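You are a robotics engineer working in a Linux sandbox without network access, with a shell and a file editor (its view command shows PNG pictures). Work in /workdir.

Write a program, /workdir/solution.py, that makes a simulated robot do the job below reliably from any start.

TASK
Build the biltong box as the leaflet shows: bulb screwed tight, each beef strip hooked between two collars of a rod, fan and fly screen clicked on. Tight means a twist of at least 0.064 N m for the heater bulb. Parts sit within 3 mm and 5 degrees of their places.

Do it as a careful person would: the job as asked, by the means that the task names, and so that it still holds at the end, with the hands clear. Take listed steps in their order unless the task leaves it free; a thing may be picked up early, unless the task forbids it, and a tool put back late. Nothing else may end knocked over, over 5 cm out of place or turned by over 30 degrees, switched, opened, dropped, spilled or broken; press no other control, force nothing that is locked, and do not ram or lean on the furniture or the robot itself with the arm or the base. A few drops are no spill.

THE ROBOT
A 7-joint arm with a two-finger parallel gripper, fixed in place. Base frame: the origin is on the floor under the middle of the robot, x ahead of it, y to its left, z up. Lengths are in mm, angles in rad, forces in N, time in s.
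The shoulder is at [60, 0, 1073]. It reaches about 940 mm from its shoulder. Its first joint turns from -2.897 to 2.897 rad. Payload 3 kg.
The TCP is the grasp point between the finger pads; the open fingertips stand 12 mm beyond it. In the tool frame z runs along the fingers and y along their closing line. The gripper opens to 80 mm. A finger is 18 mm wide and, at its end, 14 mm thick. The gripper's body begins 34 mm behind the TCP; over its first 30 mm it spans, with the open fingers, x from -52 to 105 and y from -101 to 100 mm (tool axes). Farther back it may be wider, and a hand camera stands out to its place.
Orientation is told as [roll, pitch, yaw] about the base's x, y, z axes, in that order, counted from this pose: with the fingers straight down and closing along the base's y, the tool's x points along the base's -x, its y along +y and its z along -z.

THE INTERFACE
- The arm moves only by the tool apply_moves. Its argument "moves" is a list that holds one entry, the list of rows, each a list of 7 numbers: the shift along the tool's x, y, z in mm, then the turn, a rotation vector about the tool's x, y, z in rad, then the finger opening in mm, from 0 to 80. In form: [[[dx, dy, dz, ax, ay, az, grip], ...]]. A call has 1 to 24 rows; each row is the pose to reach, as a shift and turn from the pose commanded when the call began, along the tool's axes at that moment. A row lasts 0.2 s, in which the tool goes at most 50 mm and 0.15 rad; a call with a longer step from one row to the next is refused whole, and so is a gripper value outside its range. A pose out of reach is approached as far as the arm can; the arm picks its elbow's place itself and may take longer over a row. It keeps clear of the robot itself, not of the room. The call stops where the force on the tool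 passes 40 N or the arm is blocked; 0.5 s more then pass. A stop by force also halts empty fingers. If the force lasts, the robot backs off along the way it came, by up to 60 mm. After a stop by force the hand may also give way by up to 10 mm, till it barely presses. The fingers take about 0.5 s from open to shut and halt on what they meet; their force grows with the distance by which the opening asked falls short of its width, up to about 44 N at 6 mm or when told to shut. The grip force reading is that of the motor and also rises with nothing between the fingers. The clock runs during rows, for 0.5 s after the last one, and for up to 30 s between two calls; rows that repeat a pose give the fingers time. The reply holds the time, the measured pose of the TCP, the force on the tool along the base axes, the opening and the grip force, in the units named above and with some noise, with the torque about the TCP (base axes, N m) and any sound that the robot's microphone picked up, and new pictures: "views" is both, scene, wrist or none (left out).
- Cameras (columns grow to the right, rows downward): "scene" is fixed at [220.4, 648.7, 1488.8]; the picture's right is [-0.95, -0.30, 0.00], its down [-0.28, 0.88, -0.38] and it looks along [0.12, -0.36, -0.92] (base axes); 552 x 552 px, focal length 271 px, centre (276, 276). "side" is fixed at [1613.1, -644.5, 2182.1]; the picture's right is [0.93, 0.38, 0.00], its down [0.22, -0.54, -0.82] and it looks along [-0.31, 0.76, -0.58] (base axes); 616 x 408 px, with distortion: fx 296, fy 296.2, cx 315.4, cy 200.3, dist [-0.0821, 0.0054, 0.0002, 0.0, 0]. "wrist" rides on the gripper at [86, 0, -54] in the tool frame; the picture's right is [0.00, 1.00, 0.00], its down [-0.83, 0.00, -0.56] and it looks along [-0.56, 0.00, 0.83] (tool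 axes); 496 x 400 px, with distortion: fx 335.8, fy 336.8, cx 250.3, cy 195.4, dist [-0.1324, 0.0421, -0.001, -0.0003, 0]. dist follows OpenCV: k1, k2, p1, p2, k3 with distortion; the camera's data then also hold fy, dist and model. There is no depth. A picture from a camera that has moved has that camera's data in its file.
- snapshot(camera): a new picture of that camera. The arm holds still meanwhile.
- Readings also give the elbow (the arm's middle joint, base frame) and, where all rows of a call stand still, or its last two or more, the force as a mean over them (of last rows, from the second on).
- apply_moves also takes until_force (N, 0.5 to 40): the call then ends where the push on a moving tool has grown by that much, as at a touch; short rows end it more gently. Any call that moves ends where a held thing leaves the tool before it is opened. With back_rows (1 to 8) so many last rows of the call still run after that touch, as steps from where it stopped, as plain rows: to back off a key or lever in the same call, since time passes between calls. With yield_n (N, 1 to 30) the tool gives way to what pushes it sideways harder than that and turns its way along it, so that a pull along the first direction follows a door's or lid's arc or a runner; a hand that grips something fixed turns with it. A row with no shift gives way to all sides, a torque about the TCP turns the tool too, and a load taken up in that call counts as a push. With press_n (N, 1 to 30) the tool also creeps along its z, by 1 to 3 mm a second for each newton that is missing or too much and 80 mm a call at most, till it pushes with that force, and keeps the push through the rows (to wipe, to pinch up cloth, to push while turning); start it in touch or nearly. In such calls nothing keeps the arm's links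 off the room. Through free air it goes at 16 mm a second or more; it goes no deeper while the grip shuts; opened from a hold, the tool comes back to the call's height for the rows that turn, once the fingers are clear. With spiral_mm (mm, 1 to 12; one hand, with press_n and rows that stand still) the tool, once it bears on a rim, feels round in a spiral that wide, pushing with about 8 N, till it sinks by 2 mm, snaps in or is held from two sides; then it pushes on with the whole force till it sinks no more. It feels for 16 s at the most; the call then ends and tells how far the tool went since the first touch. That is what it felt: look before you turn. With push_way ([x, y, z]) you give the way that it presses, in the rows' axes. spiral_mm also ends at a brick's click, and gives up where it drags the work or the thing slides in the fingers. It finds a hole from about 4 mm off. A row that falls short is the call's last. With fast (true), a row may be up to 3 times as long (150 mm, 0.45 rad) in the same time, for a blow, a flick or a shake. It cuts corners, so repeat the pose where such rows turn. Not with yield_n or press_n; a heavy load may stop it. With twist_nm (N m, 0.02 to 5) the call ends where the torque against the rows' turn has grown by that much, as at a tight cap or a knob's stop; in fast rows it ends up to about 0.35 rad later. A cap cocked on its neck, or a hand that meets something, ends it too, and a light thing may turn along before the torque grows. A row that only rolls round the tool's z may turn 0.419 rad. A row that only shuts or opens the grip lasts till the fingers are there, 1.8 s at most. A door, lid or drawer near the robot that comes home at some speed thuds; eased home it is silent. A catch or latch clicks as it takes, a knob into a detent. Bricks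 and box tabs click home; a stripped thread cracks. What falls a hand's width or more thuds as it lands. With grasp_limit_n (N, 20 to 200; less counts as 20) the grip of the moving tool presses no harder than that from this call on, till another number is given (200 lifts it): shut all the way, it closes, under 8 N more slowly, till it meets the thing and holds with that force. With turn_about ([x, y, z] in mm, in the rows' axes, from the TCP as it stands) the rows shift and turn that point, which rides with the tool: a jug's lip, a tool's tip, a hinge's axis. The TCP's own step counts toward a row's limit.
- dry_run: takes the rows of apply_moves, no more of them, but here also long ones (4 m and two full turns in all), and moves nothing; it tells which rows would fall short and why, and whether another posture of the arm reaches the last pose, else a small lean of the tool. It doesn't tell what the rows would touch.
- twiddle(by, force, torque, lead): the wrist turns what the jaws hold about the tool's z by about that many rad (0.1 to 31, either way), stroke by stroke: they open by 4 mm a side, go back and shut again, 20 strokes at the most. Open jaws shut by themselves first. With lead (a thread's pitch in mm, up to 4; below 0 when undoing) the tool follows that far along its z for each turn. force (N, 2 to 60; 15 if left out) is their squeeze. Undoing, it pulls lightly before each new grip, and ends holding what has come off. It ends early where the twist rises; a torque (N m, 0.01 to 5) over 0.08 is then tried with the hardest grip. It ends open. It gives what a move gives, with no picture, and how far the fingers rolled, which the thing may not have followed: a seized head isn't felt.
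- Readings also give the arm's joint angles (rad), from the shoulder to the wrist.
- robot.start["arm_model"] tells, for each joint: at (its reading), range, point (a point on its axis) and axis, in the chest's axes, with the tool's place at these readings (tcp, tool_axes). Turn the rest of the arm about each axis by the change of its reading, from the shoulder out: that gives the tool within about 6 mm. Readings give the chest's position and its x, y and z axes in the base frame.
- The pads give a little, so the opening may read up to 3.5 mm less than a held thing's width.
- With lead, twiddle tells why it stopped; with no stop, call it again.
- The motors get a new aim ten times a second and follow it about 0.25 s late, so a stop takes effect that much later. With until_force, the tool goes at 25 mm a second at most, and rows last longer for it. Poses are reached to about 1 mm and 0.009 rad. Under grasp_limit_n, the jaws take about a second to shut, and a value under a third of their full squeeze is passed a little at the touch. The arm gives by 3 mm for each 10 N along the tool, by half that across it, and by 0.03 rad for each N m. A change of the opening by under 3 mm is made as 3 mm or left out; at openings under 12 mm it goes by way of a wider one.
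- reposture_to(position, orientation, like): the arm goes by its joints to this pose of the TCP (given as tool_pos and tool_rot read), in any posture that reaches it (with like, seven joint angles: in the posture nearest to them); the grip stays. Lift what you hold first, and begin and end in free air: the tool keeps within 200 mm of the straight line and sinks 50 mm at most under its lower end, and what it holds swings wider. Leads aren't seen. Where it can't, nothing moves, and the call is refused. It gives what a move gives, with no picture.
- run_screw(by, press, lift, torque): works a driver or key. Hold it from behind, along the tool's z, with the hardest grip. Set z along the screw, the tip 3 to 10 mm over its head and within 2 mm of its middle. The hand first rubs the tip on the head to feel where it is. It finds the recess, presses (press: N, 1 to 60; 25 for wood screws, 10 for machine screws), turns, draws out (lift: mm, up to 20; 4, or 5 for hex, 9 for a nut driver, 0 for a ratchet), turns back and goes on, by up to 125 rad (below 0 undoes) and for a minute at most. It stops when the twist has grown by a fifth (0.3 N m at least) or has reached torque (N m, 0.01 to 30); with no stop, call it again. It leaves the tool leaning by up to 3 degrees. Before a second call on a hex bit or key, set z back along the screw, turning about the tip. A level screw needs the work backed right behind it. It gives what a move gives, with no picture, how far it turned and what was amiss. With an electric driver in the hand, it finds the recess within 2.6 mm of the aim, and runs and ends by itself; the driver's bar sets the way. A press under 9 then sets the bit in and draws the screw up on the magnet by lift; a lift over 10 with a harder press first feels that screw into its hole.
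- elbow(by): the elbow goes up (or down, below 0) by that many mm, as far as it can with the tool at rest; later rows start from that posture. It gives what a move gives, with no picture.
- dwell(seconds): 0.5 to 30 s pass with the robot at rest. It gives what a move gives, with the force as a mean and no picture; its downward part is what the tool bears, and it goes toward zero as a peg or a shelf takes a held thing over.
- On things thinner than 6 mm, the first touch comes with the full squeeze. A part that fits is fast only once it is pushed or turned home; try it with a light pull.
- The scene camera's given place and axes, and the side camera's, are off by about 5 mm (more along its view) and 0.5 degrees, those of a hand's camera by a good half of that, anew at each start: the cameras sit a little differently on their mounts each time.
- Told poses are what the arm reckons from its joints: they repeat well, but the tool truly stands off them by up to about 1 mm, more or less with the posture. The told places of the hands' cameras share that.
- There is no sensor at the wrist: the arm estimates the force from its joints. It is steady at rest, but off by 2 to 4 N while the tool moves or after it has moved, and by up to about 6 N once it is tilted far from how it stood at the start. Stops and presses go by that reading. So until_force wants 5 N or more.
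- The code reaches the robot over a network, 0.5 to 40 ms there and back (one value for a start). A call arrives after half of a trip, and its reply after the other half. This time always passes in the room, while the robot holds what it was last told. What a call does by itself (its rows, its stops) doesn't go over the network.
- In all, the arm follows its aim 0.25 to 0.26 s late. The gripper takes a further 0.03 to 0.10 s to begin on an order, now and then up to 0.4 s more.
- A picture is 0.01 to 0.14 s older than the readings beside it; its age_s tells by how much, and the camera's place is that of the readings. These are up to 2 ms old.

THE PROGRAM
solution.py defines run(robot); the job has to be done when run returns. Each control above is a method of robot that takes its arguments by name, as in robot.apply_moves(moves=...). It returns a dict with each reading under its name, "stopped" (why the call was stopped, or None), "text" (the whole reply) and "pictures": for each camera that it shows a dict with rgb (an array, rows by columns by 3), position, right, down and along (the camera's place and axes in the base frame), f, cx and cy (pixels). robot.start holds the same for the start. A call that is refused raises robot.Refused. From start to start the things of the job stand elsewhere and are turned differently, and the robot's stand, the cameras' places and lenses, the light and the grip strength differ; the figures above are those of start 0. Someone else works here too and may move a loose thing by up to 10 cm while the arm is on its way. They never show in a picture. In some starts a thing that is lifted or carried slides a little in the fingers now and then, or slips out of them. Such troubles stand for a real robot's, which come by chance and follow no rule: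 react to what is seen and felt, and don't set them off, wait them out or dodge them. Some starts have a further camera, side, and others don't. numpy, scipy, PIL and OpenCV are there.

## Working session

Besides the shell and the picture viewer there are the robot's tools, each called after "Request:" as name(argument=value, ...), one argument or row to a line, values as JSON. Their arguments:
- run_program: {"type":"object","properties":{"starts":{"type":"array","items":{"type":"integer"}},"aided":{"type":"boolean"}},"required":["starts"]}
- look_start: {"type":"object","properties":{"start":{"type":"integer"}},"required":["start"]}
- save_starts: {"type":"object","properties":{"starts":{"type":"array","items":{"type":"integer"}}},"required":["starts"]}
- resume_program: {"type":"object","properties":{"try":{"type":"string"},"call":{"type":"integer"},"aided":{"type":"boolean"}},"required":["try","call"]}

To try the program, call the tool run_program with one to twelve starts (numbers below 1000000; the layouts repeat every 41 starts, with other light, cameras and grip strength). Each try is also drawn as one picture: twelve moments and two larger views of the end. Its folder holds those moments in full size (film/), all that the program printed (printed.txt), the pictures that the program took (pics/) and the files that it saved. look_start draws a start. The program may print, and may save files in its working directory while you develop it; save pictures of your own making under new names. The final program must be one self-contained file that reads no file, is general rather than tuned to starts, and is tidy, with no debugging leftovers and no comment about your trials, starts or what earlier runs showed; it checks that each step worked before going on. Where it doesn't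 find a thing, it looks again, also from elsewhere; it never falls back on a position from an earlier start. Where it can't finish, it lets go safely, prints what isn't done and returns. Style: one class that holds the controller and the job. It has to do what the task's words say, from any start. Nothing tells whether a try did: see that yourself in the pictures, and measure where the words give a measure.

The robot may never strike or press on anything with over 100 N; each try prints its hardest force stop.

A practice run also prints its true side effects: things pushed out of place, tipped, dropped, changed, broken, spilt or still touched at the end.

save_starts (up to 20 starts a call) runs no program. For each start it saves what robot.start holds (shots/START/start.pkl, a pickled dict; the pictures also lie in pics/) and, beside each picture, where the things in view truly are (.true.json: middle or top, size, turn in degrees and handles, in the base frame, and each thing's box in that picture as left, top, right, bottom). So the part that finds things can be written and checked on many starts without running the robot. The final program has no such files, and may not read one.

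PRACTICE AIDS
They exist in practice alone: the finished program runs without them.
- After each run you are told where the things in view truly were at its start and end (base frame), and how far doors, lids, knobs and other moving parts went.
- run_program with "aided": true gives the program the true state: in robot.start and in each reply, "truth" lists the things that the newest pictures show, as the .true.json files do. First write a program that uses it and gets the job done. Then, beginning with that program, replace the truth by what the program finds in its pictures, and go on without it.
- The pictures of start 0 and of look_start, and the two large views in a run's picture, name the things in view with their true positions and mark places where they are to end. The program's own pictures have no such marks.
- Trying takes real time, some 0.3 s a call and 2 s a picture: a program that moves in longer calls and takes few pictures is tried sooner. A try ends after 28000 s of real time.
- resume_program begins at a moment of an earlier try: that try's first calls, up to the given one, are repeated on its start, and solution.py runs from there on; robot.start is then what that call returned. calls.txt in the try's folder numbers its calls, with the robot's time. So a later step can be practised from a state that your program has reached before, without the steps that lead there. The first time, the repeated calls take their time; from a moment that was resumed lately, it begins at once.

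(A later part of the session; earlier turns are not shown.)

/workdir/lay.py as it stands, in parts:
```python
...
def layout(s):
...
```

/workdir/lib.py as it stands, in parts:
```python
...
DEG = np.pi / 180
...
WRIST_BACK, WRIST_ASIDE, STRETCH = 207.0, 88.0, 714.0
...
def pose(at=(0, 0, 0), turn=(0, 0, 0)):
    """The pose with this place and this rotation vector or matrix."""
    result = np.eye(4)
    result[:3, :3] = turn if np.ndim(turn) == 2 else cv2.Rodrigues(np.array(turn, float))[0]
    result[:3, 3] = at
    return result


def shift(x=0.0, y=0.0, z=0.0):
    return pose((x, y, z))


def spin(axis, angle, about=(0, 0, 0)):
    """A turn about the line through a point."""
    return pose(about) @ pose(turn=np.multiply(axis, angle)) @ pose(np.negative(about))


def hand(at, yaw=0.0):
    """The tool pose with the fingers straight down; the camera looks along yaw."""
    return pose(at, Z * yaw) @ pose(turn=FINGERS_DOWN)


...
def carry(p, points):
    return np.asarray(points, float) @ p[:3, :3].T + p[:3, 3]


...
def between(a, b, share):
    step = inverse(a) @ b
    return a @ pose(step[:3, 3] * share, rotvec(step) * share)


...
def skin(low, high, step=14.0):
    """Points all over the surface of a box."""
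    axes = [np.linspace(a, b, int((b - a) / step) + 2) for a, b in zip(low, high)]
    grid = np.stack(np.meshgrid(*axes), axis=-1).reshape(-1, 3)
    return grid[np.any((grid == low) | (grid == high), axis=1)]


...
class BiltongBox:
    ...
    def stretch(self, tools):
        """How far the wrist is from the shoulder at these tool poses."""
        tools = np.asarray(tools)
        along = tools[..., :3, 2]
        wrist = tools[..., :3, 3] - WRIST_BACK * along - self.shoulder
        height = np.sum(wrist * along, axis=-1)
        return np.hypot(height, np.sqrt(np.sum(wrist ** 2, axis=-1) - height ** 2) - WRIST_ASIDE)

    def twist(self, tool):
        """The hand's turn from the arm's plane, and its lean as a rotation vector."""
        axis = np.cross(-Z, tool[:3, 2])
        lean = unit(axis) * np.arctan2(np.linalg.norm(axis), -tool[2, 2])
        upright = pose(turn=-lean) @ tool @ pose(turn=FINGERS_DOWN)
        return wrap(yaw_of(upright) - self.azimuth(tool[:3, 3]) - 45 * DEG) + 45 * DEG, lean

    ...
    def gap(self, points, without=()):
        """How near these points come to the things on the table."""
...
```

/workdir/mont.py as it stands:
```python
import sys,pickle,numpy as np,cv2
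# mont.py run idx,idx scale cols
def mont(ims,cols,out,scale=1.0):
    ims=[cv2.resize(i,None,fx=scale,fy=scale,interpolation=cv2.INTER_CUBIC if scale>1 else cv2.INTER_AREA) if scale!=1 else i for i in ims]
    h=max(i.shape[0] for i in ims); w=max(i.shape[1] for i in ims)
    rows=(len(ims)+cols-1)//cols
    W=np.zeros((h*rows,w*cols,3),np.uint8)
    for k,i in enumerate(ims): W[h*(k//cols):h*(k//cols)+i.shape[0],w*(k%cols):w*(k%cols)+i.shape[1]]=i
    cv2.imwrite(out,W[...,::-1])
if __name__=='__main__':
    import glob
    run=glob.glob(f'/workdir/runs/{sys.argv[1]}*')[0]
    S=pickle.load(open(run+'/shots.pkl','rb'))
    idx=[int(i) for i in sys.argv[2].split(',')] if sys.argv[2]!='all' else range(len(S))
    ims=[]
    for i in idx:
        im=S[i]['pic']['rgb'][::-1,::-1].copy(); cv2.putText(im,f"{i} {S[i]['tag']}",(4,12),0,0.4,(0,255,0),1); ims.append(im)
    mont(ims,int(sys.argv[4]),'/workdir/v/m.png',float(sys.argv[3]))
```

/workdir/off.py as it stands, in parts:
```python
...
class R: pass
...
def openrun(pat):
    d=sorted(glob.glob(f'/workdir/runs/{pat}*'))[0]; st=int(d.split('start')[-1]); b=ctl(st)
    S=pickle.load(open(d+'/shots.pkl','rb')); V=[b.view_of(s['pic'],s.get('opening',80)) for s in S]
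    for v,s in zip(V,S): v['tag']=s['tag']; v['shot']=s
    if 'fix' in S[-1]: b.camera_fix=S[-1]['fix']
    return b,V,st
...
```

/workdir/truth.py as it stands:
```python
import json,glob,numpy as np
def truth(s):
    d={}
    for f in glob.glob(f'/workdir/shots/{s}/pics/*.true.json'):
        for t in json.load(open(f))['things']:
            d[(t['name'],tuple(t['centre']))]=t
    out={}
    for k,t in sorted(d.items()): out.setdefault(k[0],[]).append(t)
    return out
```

View /workdir/v/m.png

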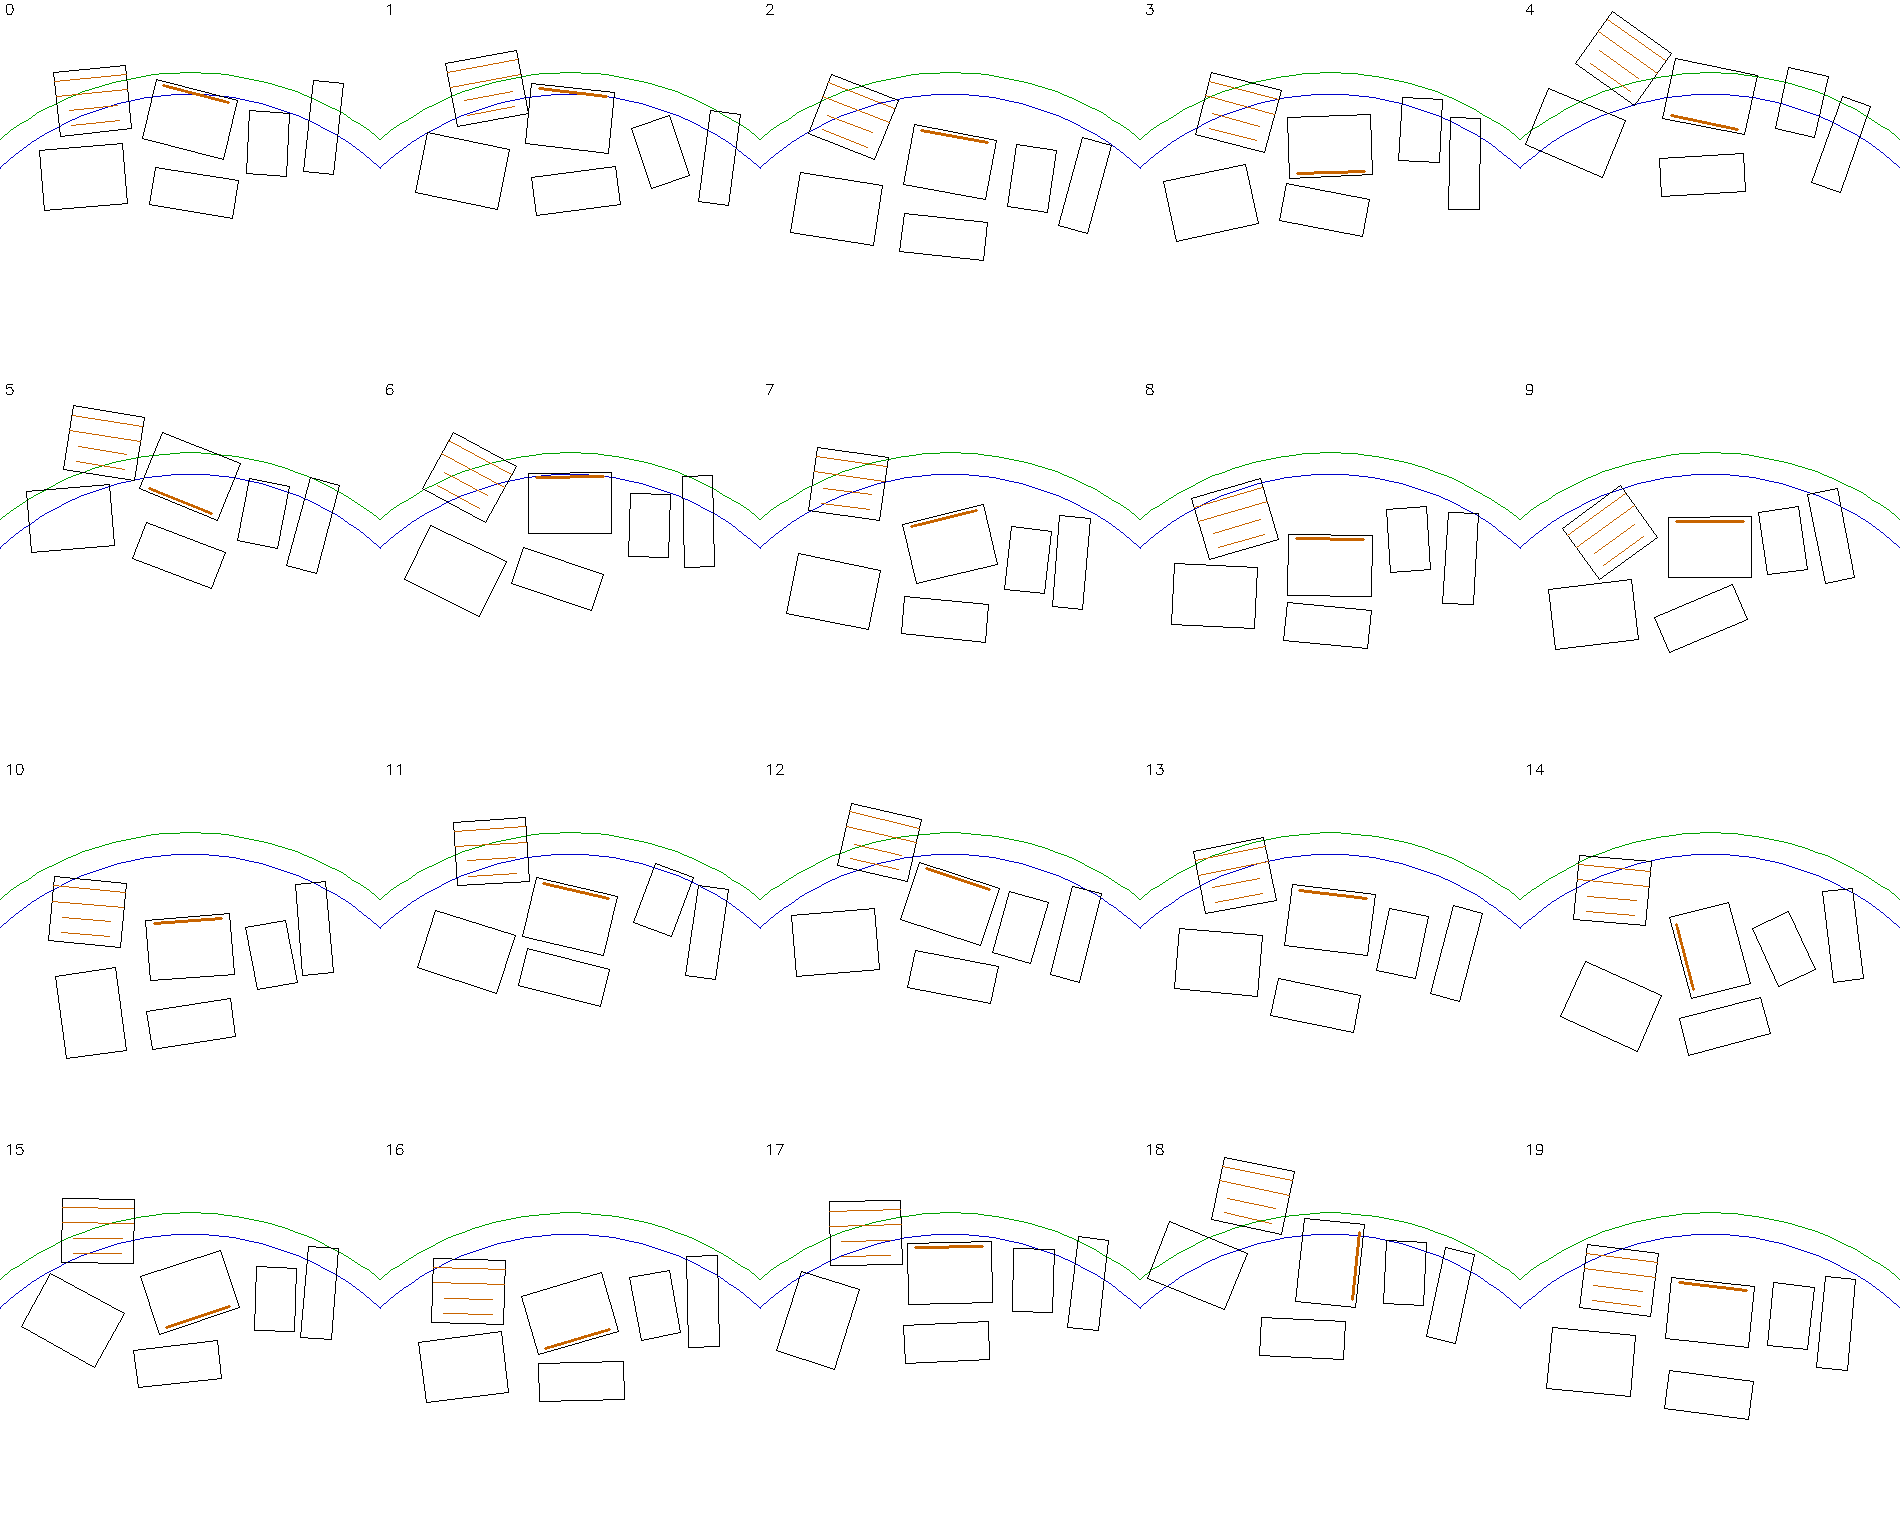

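```bash
cd /workdir; python3 - <<'E'
from off import *
for pat in ['006','008_start10','008_start14','008_start3','005','004']:
    try:
        b,V,st=openrun(pat); print(pat,[(i,v['tag']) for i,v in enumerate(V)])
    except Exception as e: print(pat,e)
E
grep -h -o "[^|]*short[^|]*" runs/*/log.txt runs/*/printed.txt | sort | uniq -c | sort -rn | head -5 | cut -c1-400;  grep -h -o ".\{80\}out of reach.\{160\}" runs/*/log.txt runs/*/printed.txt | head -3
```

```text
006 [(0, 'frame'), (1, 'frame'), (2, 'frame'), (3, 'frame'), (4, 'frame'), (5, 'frame'), (6, 'post'), (7, 'post'), (8, 'panel'), (9, 'panel'), (10, 'panel'), (11, 'lid'), (12, 'lid'), (13, 'rods'), (14, 'bulb'), (15, 'fan'), (16, 'fan'), (17, 'screen'), (18, 'hook'), (19, 'hook'), (20, 'hook'), (21, 'hook'), (22, 'plate')]
008_start10 [(0, 'sweep'), (1, 'sweep'), (2, 'sweep'), (3, 'cal'), (4, 'cal'), (5, 'cal'), (6, 'cal'), (7, 'cal'), (8, 'cal'), (9, 'survey'), (10, 'survey'), (11, 'survey'), (12, 'survey'), (13, 'survey')]
008_start14 [(0, 'sweep'), (1, 'sweep'), (2, 'sweep'), (3, 'cal'), (4, 'cal'), (5, 'cal'), (6, 'cal'), (7, 'cal'), (8, 'cal'), (9, 'survey'), (10, 'survey'), (11, 'survey'), (12, 'survey'), (13, 'survey')]
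008_start3 [(0, 'sweep'), (1, 'sweep'), (2, 'sweep'), (3, 'cal'), (4, 'cal'), (5, 'cal'), (6, 'cal'), (7, 'cal'), (8, 'cal'), (9, 'survey'), (10, 'survey'), (11, 'survey'), (12, 'survey'), (13, 'survey')]
005 [(0, 'leaf'), (1, 'leaf'), (2, 'leaf'), (3, 'leaf'), (4, 'leaf'), (5, 'leaf'), (6, 'frame'), (7, 'frame'), (8, 'frame'), (9, 'frame'), (10, 'frame'), (11, 'post'), (12, 'post'), (13, 'panel'), (14, 'panel'), (15, 'panel'), (16, 'lid'), (17, 'lid'), (18, 'rods'), (19, 'rods'), (20, 'bulb'), (21, 'fan'), (22, 'fan'), (23, 'screen'), (24, 'hook'), (25, 'hook'), (26, 'hook'), (27, 'plate')]
004 [(0, 'leaf'), (1, 'leaf'), (2, 'top'), (3, 'small')]
      1 TROUBLE the arm was held up on its way: it fell short time_s: 8.4
      1 TROUBLE the arm was held up on its way: it fell short time_s: 7.5
      1 TROUBLE the arm was held up on its way: it fell short time_s: 7.1
      1 TROUBLE the arm was held up on its way: it fell short time_s: 161.2
```

```bash
cd /workdir; python3 mont.py 006 18,19,20,21,8,9,15,16,17 1.3 3; cp v/m.png v/a.png; python3 mont.py 005 0,1,2,3,4,5 1.3 3
```

```text
(no output)
```

View /workdir/v/a.png

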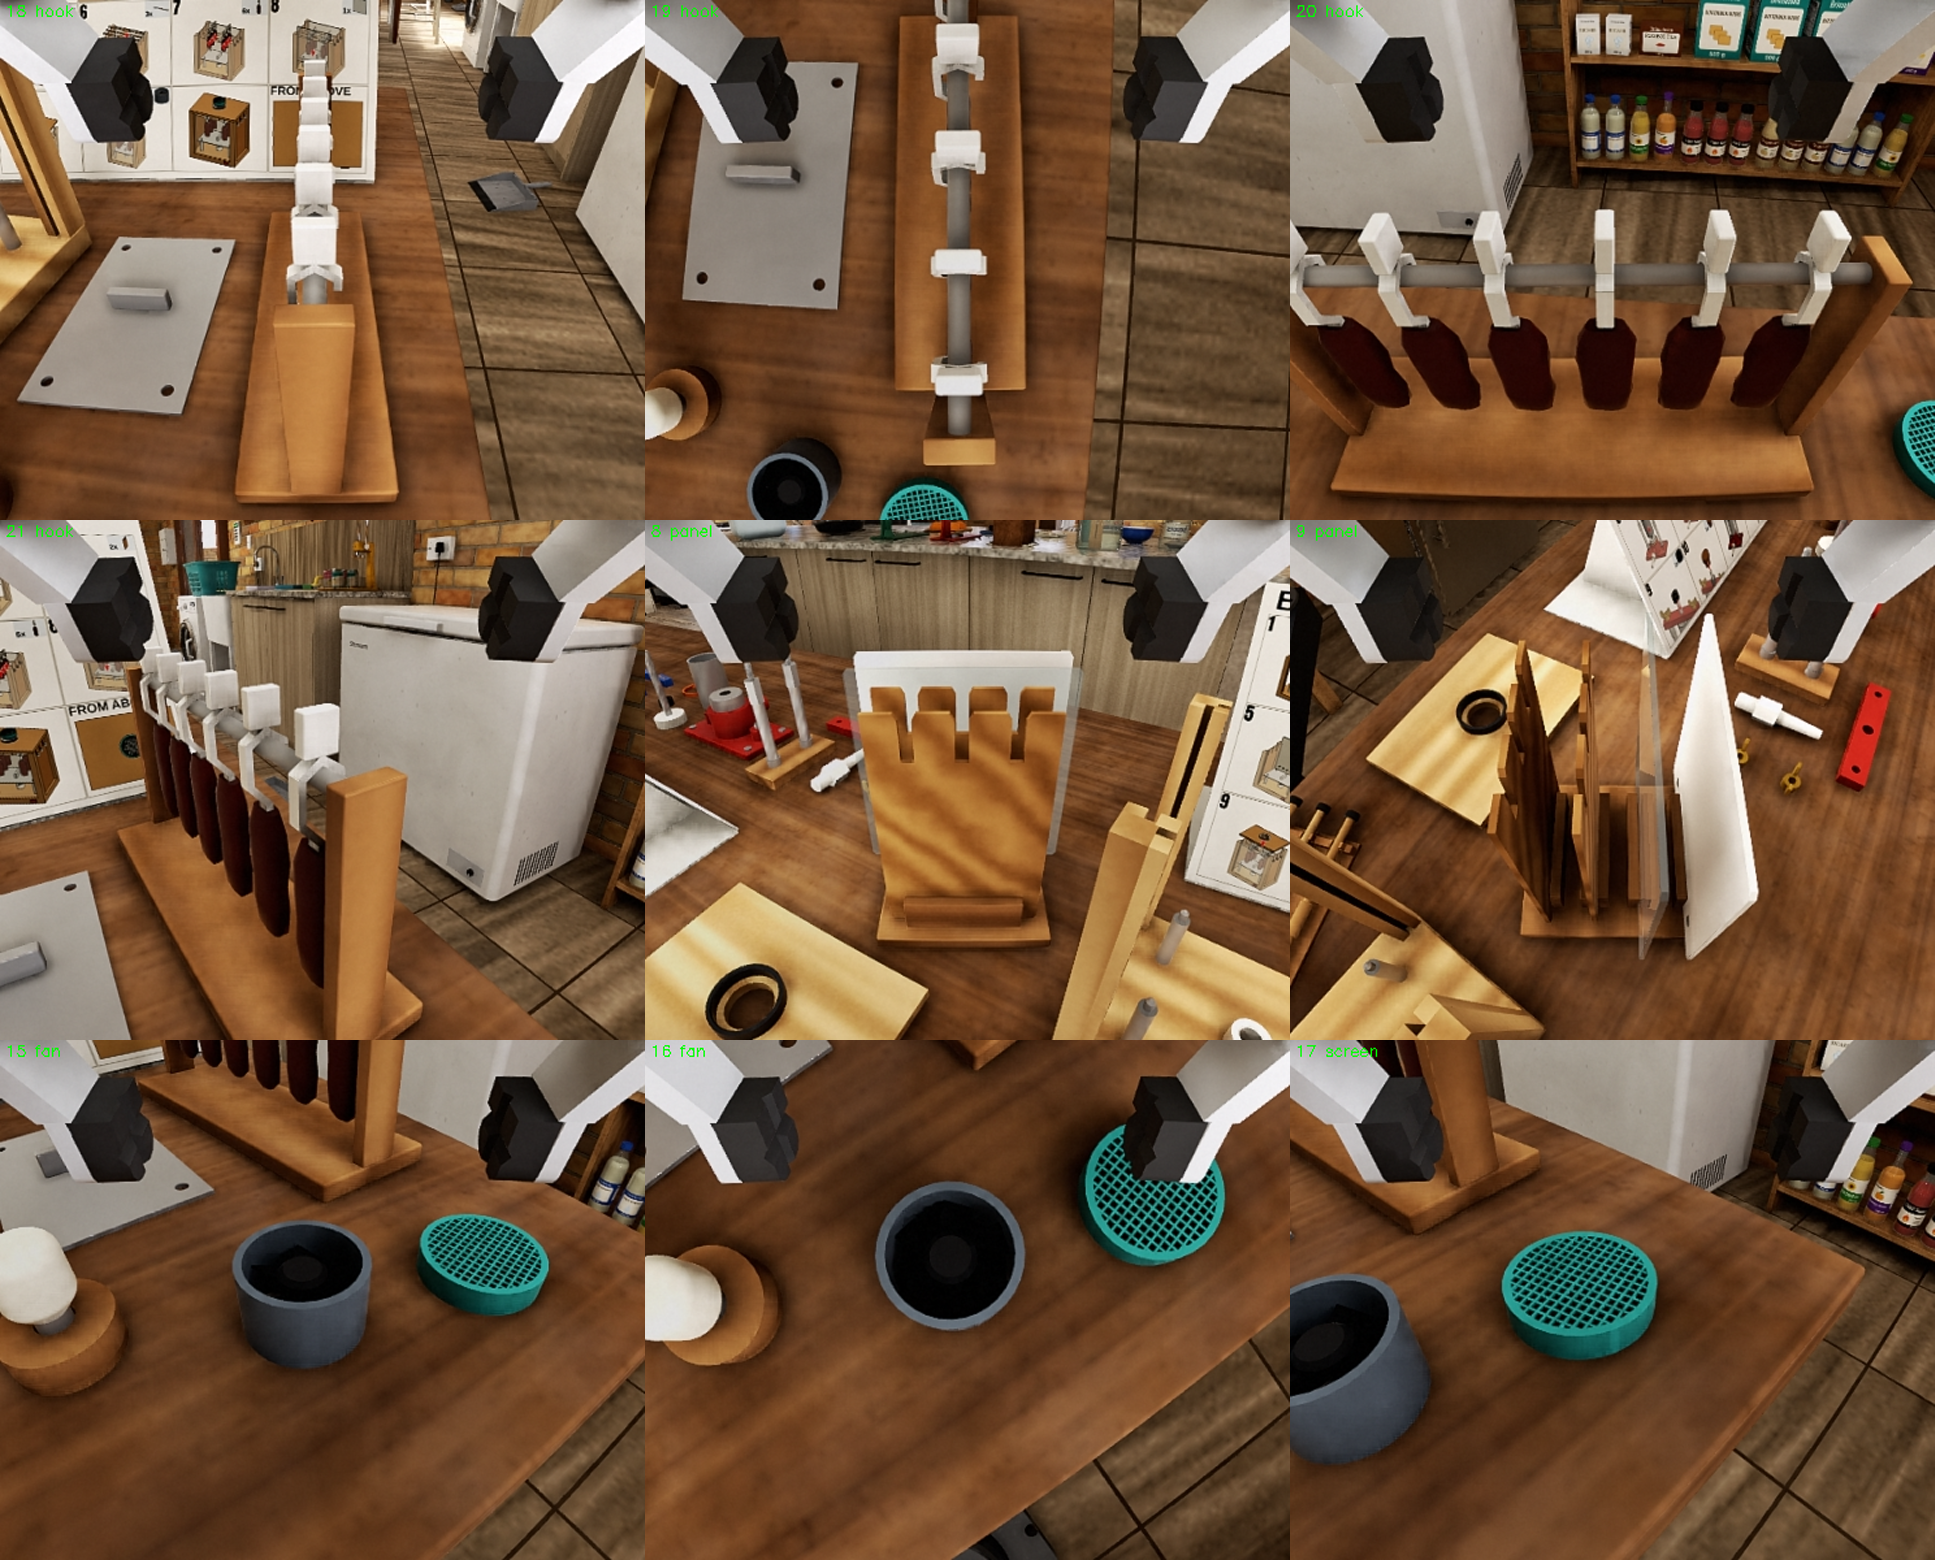

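View /workdir/v/m.png

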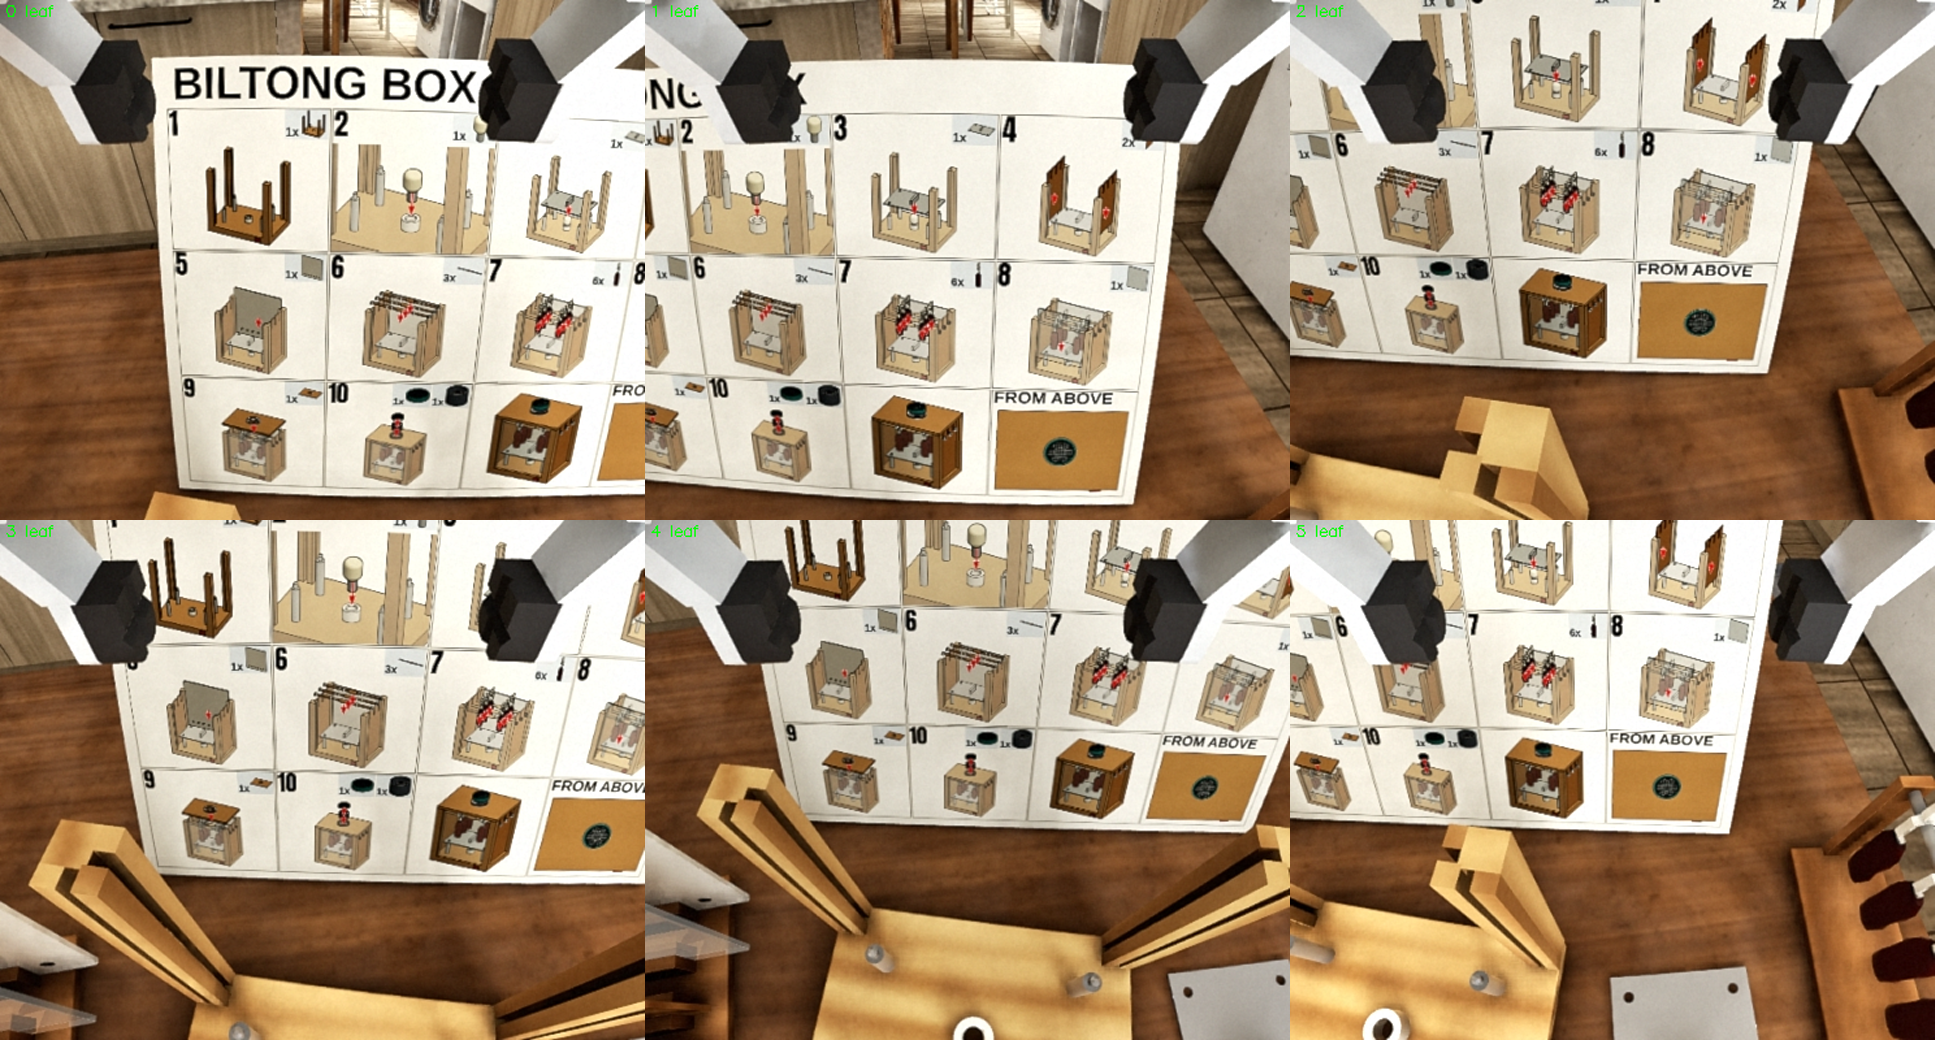

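```bash
cd /workdir; cat > t6.py <<'E'
from lay import *
import sys,time
def grasps(kind):
    out=[]
    for s,t,flip in itertools.product((0,18,52) if kind=='end' else (0,35,68),(0,8,16,24,32),(0,1)):
        for sg in (1,-1):
            if sg<0 and s==0 and t==0: continue
            at=np.array([sg*s,0,203.])
            out.append((0.08*s+0.5*t,spin(Y,sg*t*DEG,at)@hand(at,np.pi*flip),(sg*s,sg*t,flip)))
    return out
G={k:grasps(k) for k in('end','white')}
def outline(x,y): return skin((-x,-y,0),(x,y,0.1),10)
def ok(b,P,g):
    T=P@g
    st=b.stretch(T)<=STRETCH
    return st
SIDES=dict(e1=pose((99,0,0),Z*np.pi/2),e2=pose((-99,0,0),Z*np.pi/2),white=shift(y=69),clear=shift(y=-69))
def twist_ok(b,T): return np.array([-1.9<b.twist(t)[0]<3.4 for t in T])
def frame_ok(b,F,side,kind):
    g=np.array([x[1] for x in G[kind]]); r=np.zeros(len(g),bool)
    for fl in (0,np.pi):
        T=F@SIDES[side]@spin(Z,fl)@shift(z=217)@g; r|=(b.stretch(T)<=STRETCH)&twist_ok(b,T)
    return r
def free(b,L,name,M,pts):
    b.place={k:v for k,v in L.items() if k not in(name,'plate')}
    return b.gap(carry(M,pts))
RP=np.vstack([skin((-70,-85,0),(70,85,12),12),skin((-95,18,12),(95,62,40),12)])
for s in range(20):
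    b,L,_=layout(s); F=L['frame']; R=L['rack']; t0=time.time()
    fo={k:frame_ok(b,F,k,'end' if k[0]=='e' else 'white') for k in SIDES}
    cost={k:np.array([x[0] for x in G[k]]) for k in G}
    fc={k:(np.min(np.where(v,cost['end' if k[0]=='e' else 'white'],99))) for k,v in fo.items()}
    res=[]
    g0=free(b,L,'rack',R,RP)
    for dx,dy,dt in itertools.product(range(-72,73,12),range(-96,37,12),range(-27,28,9)):
        M=R@pose((dx,dy,0),Z*dt*DEG); c=0; ch=[]
        for side,y,kind in(('e1',-20,'end'),('white',60,'white'),('clear',20,'white')):
            g=np.array([x[1] for x in G[kind]]); T=M@shift(y=y,z=33)@g
            o=(b.stretch(T)<=STRETCH)&(fo[side] if fo[side].any() else True); cc=np.where(o,cost[kind],999); i=cc.argmin(); c+=cc[i]; ch.append(G[kind][i][2])
        d=np.hypot(dx,dy)
        if c<900: res.append((c+0.3*d+0.4*abs(dt)+8*(d+abs(dt)>0)+15*(d>45),dx,dy,dt,ch,M))
    res.sort(key=lambda r:r[0])
    for r in res:
        if min(free(b,L,'rack',between(R,r[-1],k),RP) for k in(.33,.66,1))>=min(g0,3)-.01: break
    else: r=None
    print(s,'gap0 %.0f'%g0,'frame',{k:round(v) for k,v in fc.items()},'rack',None if r is None else (round(r[0]),*r[1:5]),'| ignoring others',(round(res[0][0]),*res[0][1:4]))
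E
python3 t6.py
```

```text
0 gap0 32 frame {'e1': 0, 'e2': 0, 'white': 5, 'clear': 0} rack (24, 24, -24, 0, [(0, 0, 0), (68, 0, 0), (0, 0, 0)]) | ignoring others (24, 24, -24, 0)
1 gap0 24 frame {'e1': 0, 'e2': 0, 'white': 16, 'clear': 0} rack (38, 0, 0, -27, [(0, 0, 0), (0, 32, 0), (35, 0, 0)]) | ignoring others (38, 0, 0, -27)
2 gap0 63 frame {'e1': 0, 'e2': 0, 'white': 0, 'clear': 0} rack (0, 0, 0, 0, [(0, 0, 0), (0, 0, 0), (0, 0, 0)]) | ignoring others (0, 0, 0, 0)
3 gap0 32 frame {'e1': 0, 'e2': 0, 'white': 0, 'clear': 0} rack (0, 0, 0, 0, [(0, 0, 0), (0, 0, 0), (0, 0, 0)]) | ignoring others (0, 0, 0, 0)
4 gap0 21 frame {'e1': 4, 'e2': 0, 'white': 0, 'clear': 99} rack (41, 24, -24, -9, [(52, 0, 0), (68, 8, 0), (68, 0, 0)]) | ignoring others (41, 24, -24, -9)
5 gap0 21 frame {'e1': 4, 'e2': 0, 'white': 0, 'clear': 99} rack (61, -12, 0, -27, [(52, 8, 0), (68, 24, 0), (68, 16, 0)]) | ignoring others (49, 0, -36, -27)
6 gap0 41 frame {'e1': 0, 'e2': 0, 'white': 8, 'clear': 0} rack (11, 0, 0, 0, [(0, 0, 0), (0, 16, 0), (35, 0, 0)]) | ignoring others (11, 0, 0, 0)
7 gap0 85 frame {'e1': 0, 'e2': 0, 'white': 0, 'clear': 0} rack (9, 0, 0, 0, [(0, 0, 0), (68, 8, 0), (0, 0, 0)]) | ignoring others (9, 0, 0, 0)
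8 gap0 21 frame {'e1': 0, 'e2': 0, 'white': 0, 'clear': 0} rack (0, 0, 0, 0, [(0, 0, 0), (0, 0, 0), (0, 0, 0)]) | ignoring others (0, 0, 0, 0)
9 gap0 20 frame {'e1': 0, 'e2': 0, 'white': 0, 'clear': 0} rack (0, 0, 0, 0, [(0, 0, 0), (0, 0, 0), (0, 0, 0)]) | ignoring others (0, 0, 0, 0)
10 gap0 58 frame {'e1': 0, 'e2': 0, 'white': 0, 'clear': 0} rack (0, 0, 0, 0, [(0, 0, 0), (0, 0, 0), (0, 0, 0)]) | ignoring others (0, 0, 0, 0)
11 gap0 39 frame {'e1': 0, 'e2': 0, 'white': 0, 'clear': 0} rack (24, 0, -12, -18, [(0, 0, 0), (68, 0, 0), (0, 0, 0)]) | ignoring others (24, 0, -12, -18)
12 gap0 39 frame {'e1': 0, 'e2': 0, 'white': 0, 'clear': 0} rack (25, 12, -36, 0, [(0, 0, 0), (68, 0, 0), (0, 0, 0)]) | ignoring others (25, 12, -36, 0)
13 gap0 50 frame {'e1': 0, 'e2': 0, 'white': 0, 'clear': 0} rack (3, 0, 0, 0, [(0, 0, 0), (35, 0, 0), (0, 0, 0)]) | ignoring others (3, 0, 0, 0)
14 gap0 87 frame {'e1': 0, 'e2': 0, 'white': 0, 'clear': 0} rack (0, 0, 0, 0, [(0, 0, 0), (0, 0, 0), (0, 0, 0)]) | ignoring others (0, 0, 0, 0)
15 gap0 51 frame {'e1': 0, 'e2': 0, 'white': 0, 'clear': 0} rack (26, 24, -36, 0, [(0, 0, 0), (68, 0, 0), (0, 0, 0)]) | ignoring others (26, 24, -36, 0)
16 gap0 22 frame {'e1': 0, 'e2': 0, 'white': 0, 'clear': 0} rack (0, 0, 0, 0, [(0, 0, 0), (0, 0, 0), (0, 0, 0)]) | ignoring others (0, 0, 0, 0)
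17 gap0 39 frame {'e1': 0, 'e2': 0, 'white': 0, 'clear': 0} rack (24, 24, -36, 0, [(0, 0, 0), (35, 0, 0), (0, 0, 0)]) | ignoring others (24, 24, -36, 0)
18 gap0 49 frame {'e1': 0, 'e2': 99, 'white': 0, 'clear': 0} rack (54, 12, -24, -27, [(52, 0, 0), (68, 16, 0), (68, 8, 0)]) | ignoring others (54, 12, -24, -27)
19 gap0 42 frame {'e1': 0, 'e2': 0, 'white': 0, 'clear': 0} rack (0, 0, 0, 0, [(0, 0, 0), (0, 0, 0), (0, 0, 0)]) | ignoring others (0, 0, 0, 0)
```

```bash
cd /workdir; for r in 015 016 018 019; do echo "## $r"; sed -n '/^def run/,$p' runs/${r}_start9/solution.py; done; cut -c1-420 runs/015_start9/log.txt | tail -8; cut -c1-420 runs/016_start9/log.txt | tail -8
```

```text
## 015
def run(robot):
    b=resume(robot,'013*/state_tight*'); b.aim=b.tool
    def bulb():
        b.rows([b.aim]*2,views='wrist')
        return [(t['name'][-6:],t['centre'],t['yaw']) for t in b.reply['truth'] if 'bulb' in t['name'] or 'frame' in t['name']]
    def st(*a): log(*a,'ang',rotvec(inverse(home)@b.tool)[2],'z',b.tool[2,3]-740,b.reply['contact_force'],b.reply['ft_torque'],b.reply['stopped'],b.said())
    try:
        home=b.aim@spin(Z,0.3); hits=0
        for k in range(30):
            b.reply=b.robot.twiddle(by=0.58,force=15,torque=0.075,lead=2.5); b.aim=b.tool; b.grip=b.reply['opening']; st('tw',k); stop=b.reply['stopped']
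            b.go(home@spin(Z,-0.3),turn=0.3)
            if stop or k%4==0: log(bulb())
            hits+=bool(stop)
            if hits==4: break
        b.dump('tight')
        b.jaws(0)
        for k in range(6):
            b.move(b.aim@spin(Z,0.1)); st('force')
            if k%2: log(bulb())
        b.picture()
    except Trouble as e: print('TROUBLE',e,b.reply['text'][:300])
    b.save()
## 016
def run(robot):
    b=resume(robot,'009*/state_survey*'); b.aim=b.tool
    def facing(where,local):
        az=b.azimuth(where[:3,3]); return where@spin(Z,np.pi*(abs(wrap(yaw_of(where)+local-az))>np.pi/2))
    try:
        F=b.place['frame']; P=facing(b.place['plate'],np.pi/2)
        g=hand(17.5*Z,np.pi/2)
        b.travel(shift(z=150)@P@g); P=b.refit('plate',P,[b.picture()])
        b.jaws(30); b.go(shift(z=30)@P@g); b.go(P@g,step=10); b.st('down'); b.jaws(0,grasp_limit_n=200); b.st('grip')
        held=inverse(b.tool)@P; log('held',held)
        b.go(shift(z=40)@b.aim,step=15); b.st('up')
        G=facing(F,np.pi/2)
        b.travel(G@shift(z=260)@inverse(held)); G=b.refit('frame',G,[b.picture()])
        b.go(G@shift(z=95)@inverse(held),step=25); b.st('in'); b.picture()
        b.move(G@shift(z=60)@inverse(held),step=3,until_force=7); b.st('touch'); b.picture()
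        b.jaws(30); b.go(shift(z=150)@b.aim); b.picture()
        # end panels
        W=facing(b.place['white'],np.pi/2); log('W',W)
        for k,y in enumerate((-120,-80)):
            E=W@shift(y=y); b.grip=80
            g=hand(203*Z,0)
            vs=b.look(carry(E,150*Z),300,yaw_of(E)+90*DEG,55*DEG)
            b.travel(shift(z=80)@E@g); vs+=[b.picture()]
            E=b.refit('end',E,vs,free=(10,10,0,0.05,0,0.05),reach=8)
            b.jaws(14); b.go(shift(z=25)@E@g); b.move(E@g,step=5,until_force=8); b.st('down'); b.jaws(0); b.st('grip'); b.picture()
            held=inverse(b.tool)@E; log('held',held)
            b.go(E@shift(z=45)@g,step=10); b.st('up')
            Q=facing(G@shift(x=99*(1-2*k))@spin(Z,np.pi/2),0)
            h=pose((held[0,3],0,held[2,3]),FINGERS_DOWN)
            b.travel(Q@shift(z=232)@inverse(h),450); b.st('over'); G2=b.refit('frame',G,[b.picture()]); Q=G2@inverse(G)@Q; G=G2
            b.go(Q@shift(z=218)@inverse(h),step=5); b.st('over'); b.dump('panel')
            ok=b.move(Q@shift(z=195)@inverse(h),step=2,until_force=6); b.st('mouth',ok); b.picture()
            if not ok: break
            ok=b.move(Q@shift(z=5)@inverse(h),step=5,until_force=10); b.st('bottom',ok); b.picture()
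            b.jaws(14); b.go(shift(z=60)@b.aim)
    except Trouble as e: print('TROUBLE',e,b.reply['text'][:300])
    finally: b.save()
## 018
def run(robot):
    b=resume(robot,'009*/state_survey*'); b.aim=b.tool; b.setup()
    def facing(where,local):
        az=b.azimuth(where[:3,3]); return where@spin(Z,np.pi*(abs(wrap(yaw_of(where)+local-az))>np.pi/2))
    try:
        F=b.place['frame']; W=facing(b.place['white'],np.pi/2); b.place['rack']=b.place.pop('white')@shift(y=0); b.place['rack']=W@shift(y=-60)
        b.fetch('plate',[(abs(t)*.4,spin(X,t*DEG,17.5*Z)@shift(z=abs(t)*.12)@hand(17.5*Z,y*DEG)) for y in(90,-90) for t in(0,8,-8,16,-16,24,-24)],22,8); b.st('up'); held=b.held
        G=min((F,F@spin(Z,np.pi)),key=lambda G:abs(b.twist(G@inverse(held))[0]))
        b.travel(G@shift(z=260)@inverse(held)); G=b.refit('frame',G,[b.glance('plate')]); held=b.held
        b.go(G@shift(z=95)@inverse(held),step=25); b.st('in'); b.picture()
        b.move(G@shift(z=60)@inverse(held),step=3,until_force=7); b.st('touch',inverse(G)@b.tool@held); b.picture(); b.dump('plate')
        b.jaws(30); b.go(shift(z=150)@b.aim); b.picture()
        for k,y in enumerate((-120,-80)):
            E=W@shift(y=y); b.grip=80
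            g=hand(203*Z,0)
            vs=b.look(carry(E,150*Z),300,yaw_of(E)+90*DEG,55*DEG)
            b.travel(shift(z=80)@E@g); vs+=[b.picture()]
            E=b.refit('end',E,vs,free=(10,10,0,0.05,0,0.05),reach=8)
            b.jaws(14); b.go(shift(z=25)@E@g); b.move(E@g,step=5,until_force=8); b.st('down'); b.jaws(0); b.st('grip'); b.picture()
            held=inverse(b.tool)@E; log('held',held)
            b.go(E@shift(z=45)@g,step=10); b.st('up')
            Q=facing(G@shift(x=99*(1-2*k))@spin(Z,np.pi/2),0)
            h=pose((held[0,3],0,held[2,3]),FINGERS_DOWN)
            b.travel(Q@shift(z=232)@inverse(h),450); b.st('over'); b.held=h; G2=b.refit('frame',G,[b.glance('end')]); Q=G2@inverse(G)@Q; G=G2
            b.go(Q@shift(z=218)@inverse(h),step=5); b.st('over'); b.dump('panel')
            ok=b.move(Q@shift(z=195)@inverse(h),step=2,until_force=6); b.st('mouth',ok); b.picture()
            if not ok: break
            ok=b.move(Q@shift(z=5)@inverse(h),step=5,until_force=10); b.st('bottom',ok); b.picture()
            b.jaws(14); b.go(shift(z=60)@b.aim)
    except Trouble as e: print('TROUBLE',e,b.reply['text'][:100],b.said())
    finally: b.save()
## 019
def run(robot):
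    b=resume(robot,'018*/state_plate*'); b.aim=b.tool; b.setup(); b.robot.n=73
    try:
        b.built_in((-83,-53,24),(83,53,77))
        G=b.place['frame']@spin(Z,np.pi); Q=G@shift(x=99)@spin(Z,np.pi/2)
        h=pose((-0.83,0,203.2),FINGERS_DOWN); b.held=h
        if (inverse(b.tool)@Q@inverse(h))[0,0]<0: Q=Q@spin(Z,np.pi)
        over=Q@shift(z=232)@inverse(h)
        b.go(pose(carry(G,440*Z)+over[:3,0]*70,over[:3,:3]))
        G2=b.refit('frame',G,[b.glance('end')]); Q=G2@inverse(G)@Q; G=G2
        goal=Q@shift(z=215)
        def err(tag):
            m=inverse(goal)@b.tool@h; log(tag,'corners',carry(m,[(62,0,12),(-62,0,12)])[:,1],'x,z',(carry(m,12*Z)-12*Z)[[0,2]],'rot',rotvec(m)*1000)
        for trial in range(4):
            b.go(goal@shift(x=[8,-8,0,5][trial],y=[5,0,-8,-5][trial],z=20)@inverse(h)); b.go(goal@inverse(h)); err('first')
            for k in range(5):
                b.aim=b.tool
                if trial<2: b.rows([goal@inverse(h)]*2)
                else: b.rows([goal@shift(z=3)@inverse(h)]+[goal@inverse(h)]*2)
                err(k)
        b.dump('panel')
        ok=b.move(Q@shift(z=195)@inverse(h),step=2,until_force=6); b.st('mouth',ok); b.picture()
        if ok:
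            ok=b.move(Q@shift(z=5)@inverse(h),step=5,until_force=10); b.st('bottom',ok); b.picture()
    except Trouble as e: print('TROUBLE',e,b.reply['text'][:100],b.said())
    finally: b.save()
force ang -0.1 z 75.9 [-1.1, 0.2, 0.3] [-0.07, -0.12, 0.43] None 
[(' frame', [490.0, 347.0, 852.0], -51.0), ('r bulb', [491.0, 348.0, 787.0], 138.0)]
force ang -0.0 z 76.0 [0.6, -0.5, 0.9] [0.01, -0.01, 0.27] None 
force ang 0.09 z 76.1 [-1.3, 0.6, 0.3] [-0.21, -0.27, 0.07] None 
[(' frame', [490.0, 347.0, 852.0], -51.0), ('r bulb', [491.0, 348.0, 787.0], 138.0)]
force ang 0.19 z 76.2 [-1.6, 0.7, 1.2] [-0.03, -0.11, 0.34] None 
force ang 0.3 z 76.3 [-1.3, 0.5, 0.9] [-0.04, -0.31, 0.24] None 
[(' frame', [490.0, 347.0, 852.0], -51.0), ('r bulb', [491.0, 348.0, 787.0], 138.0)]
[40 p0] plate 0.98 [625.55 208.21 740.  ] yaw -132.90 z [0.0, 0.0, 1.0]
```

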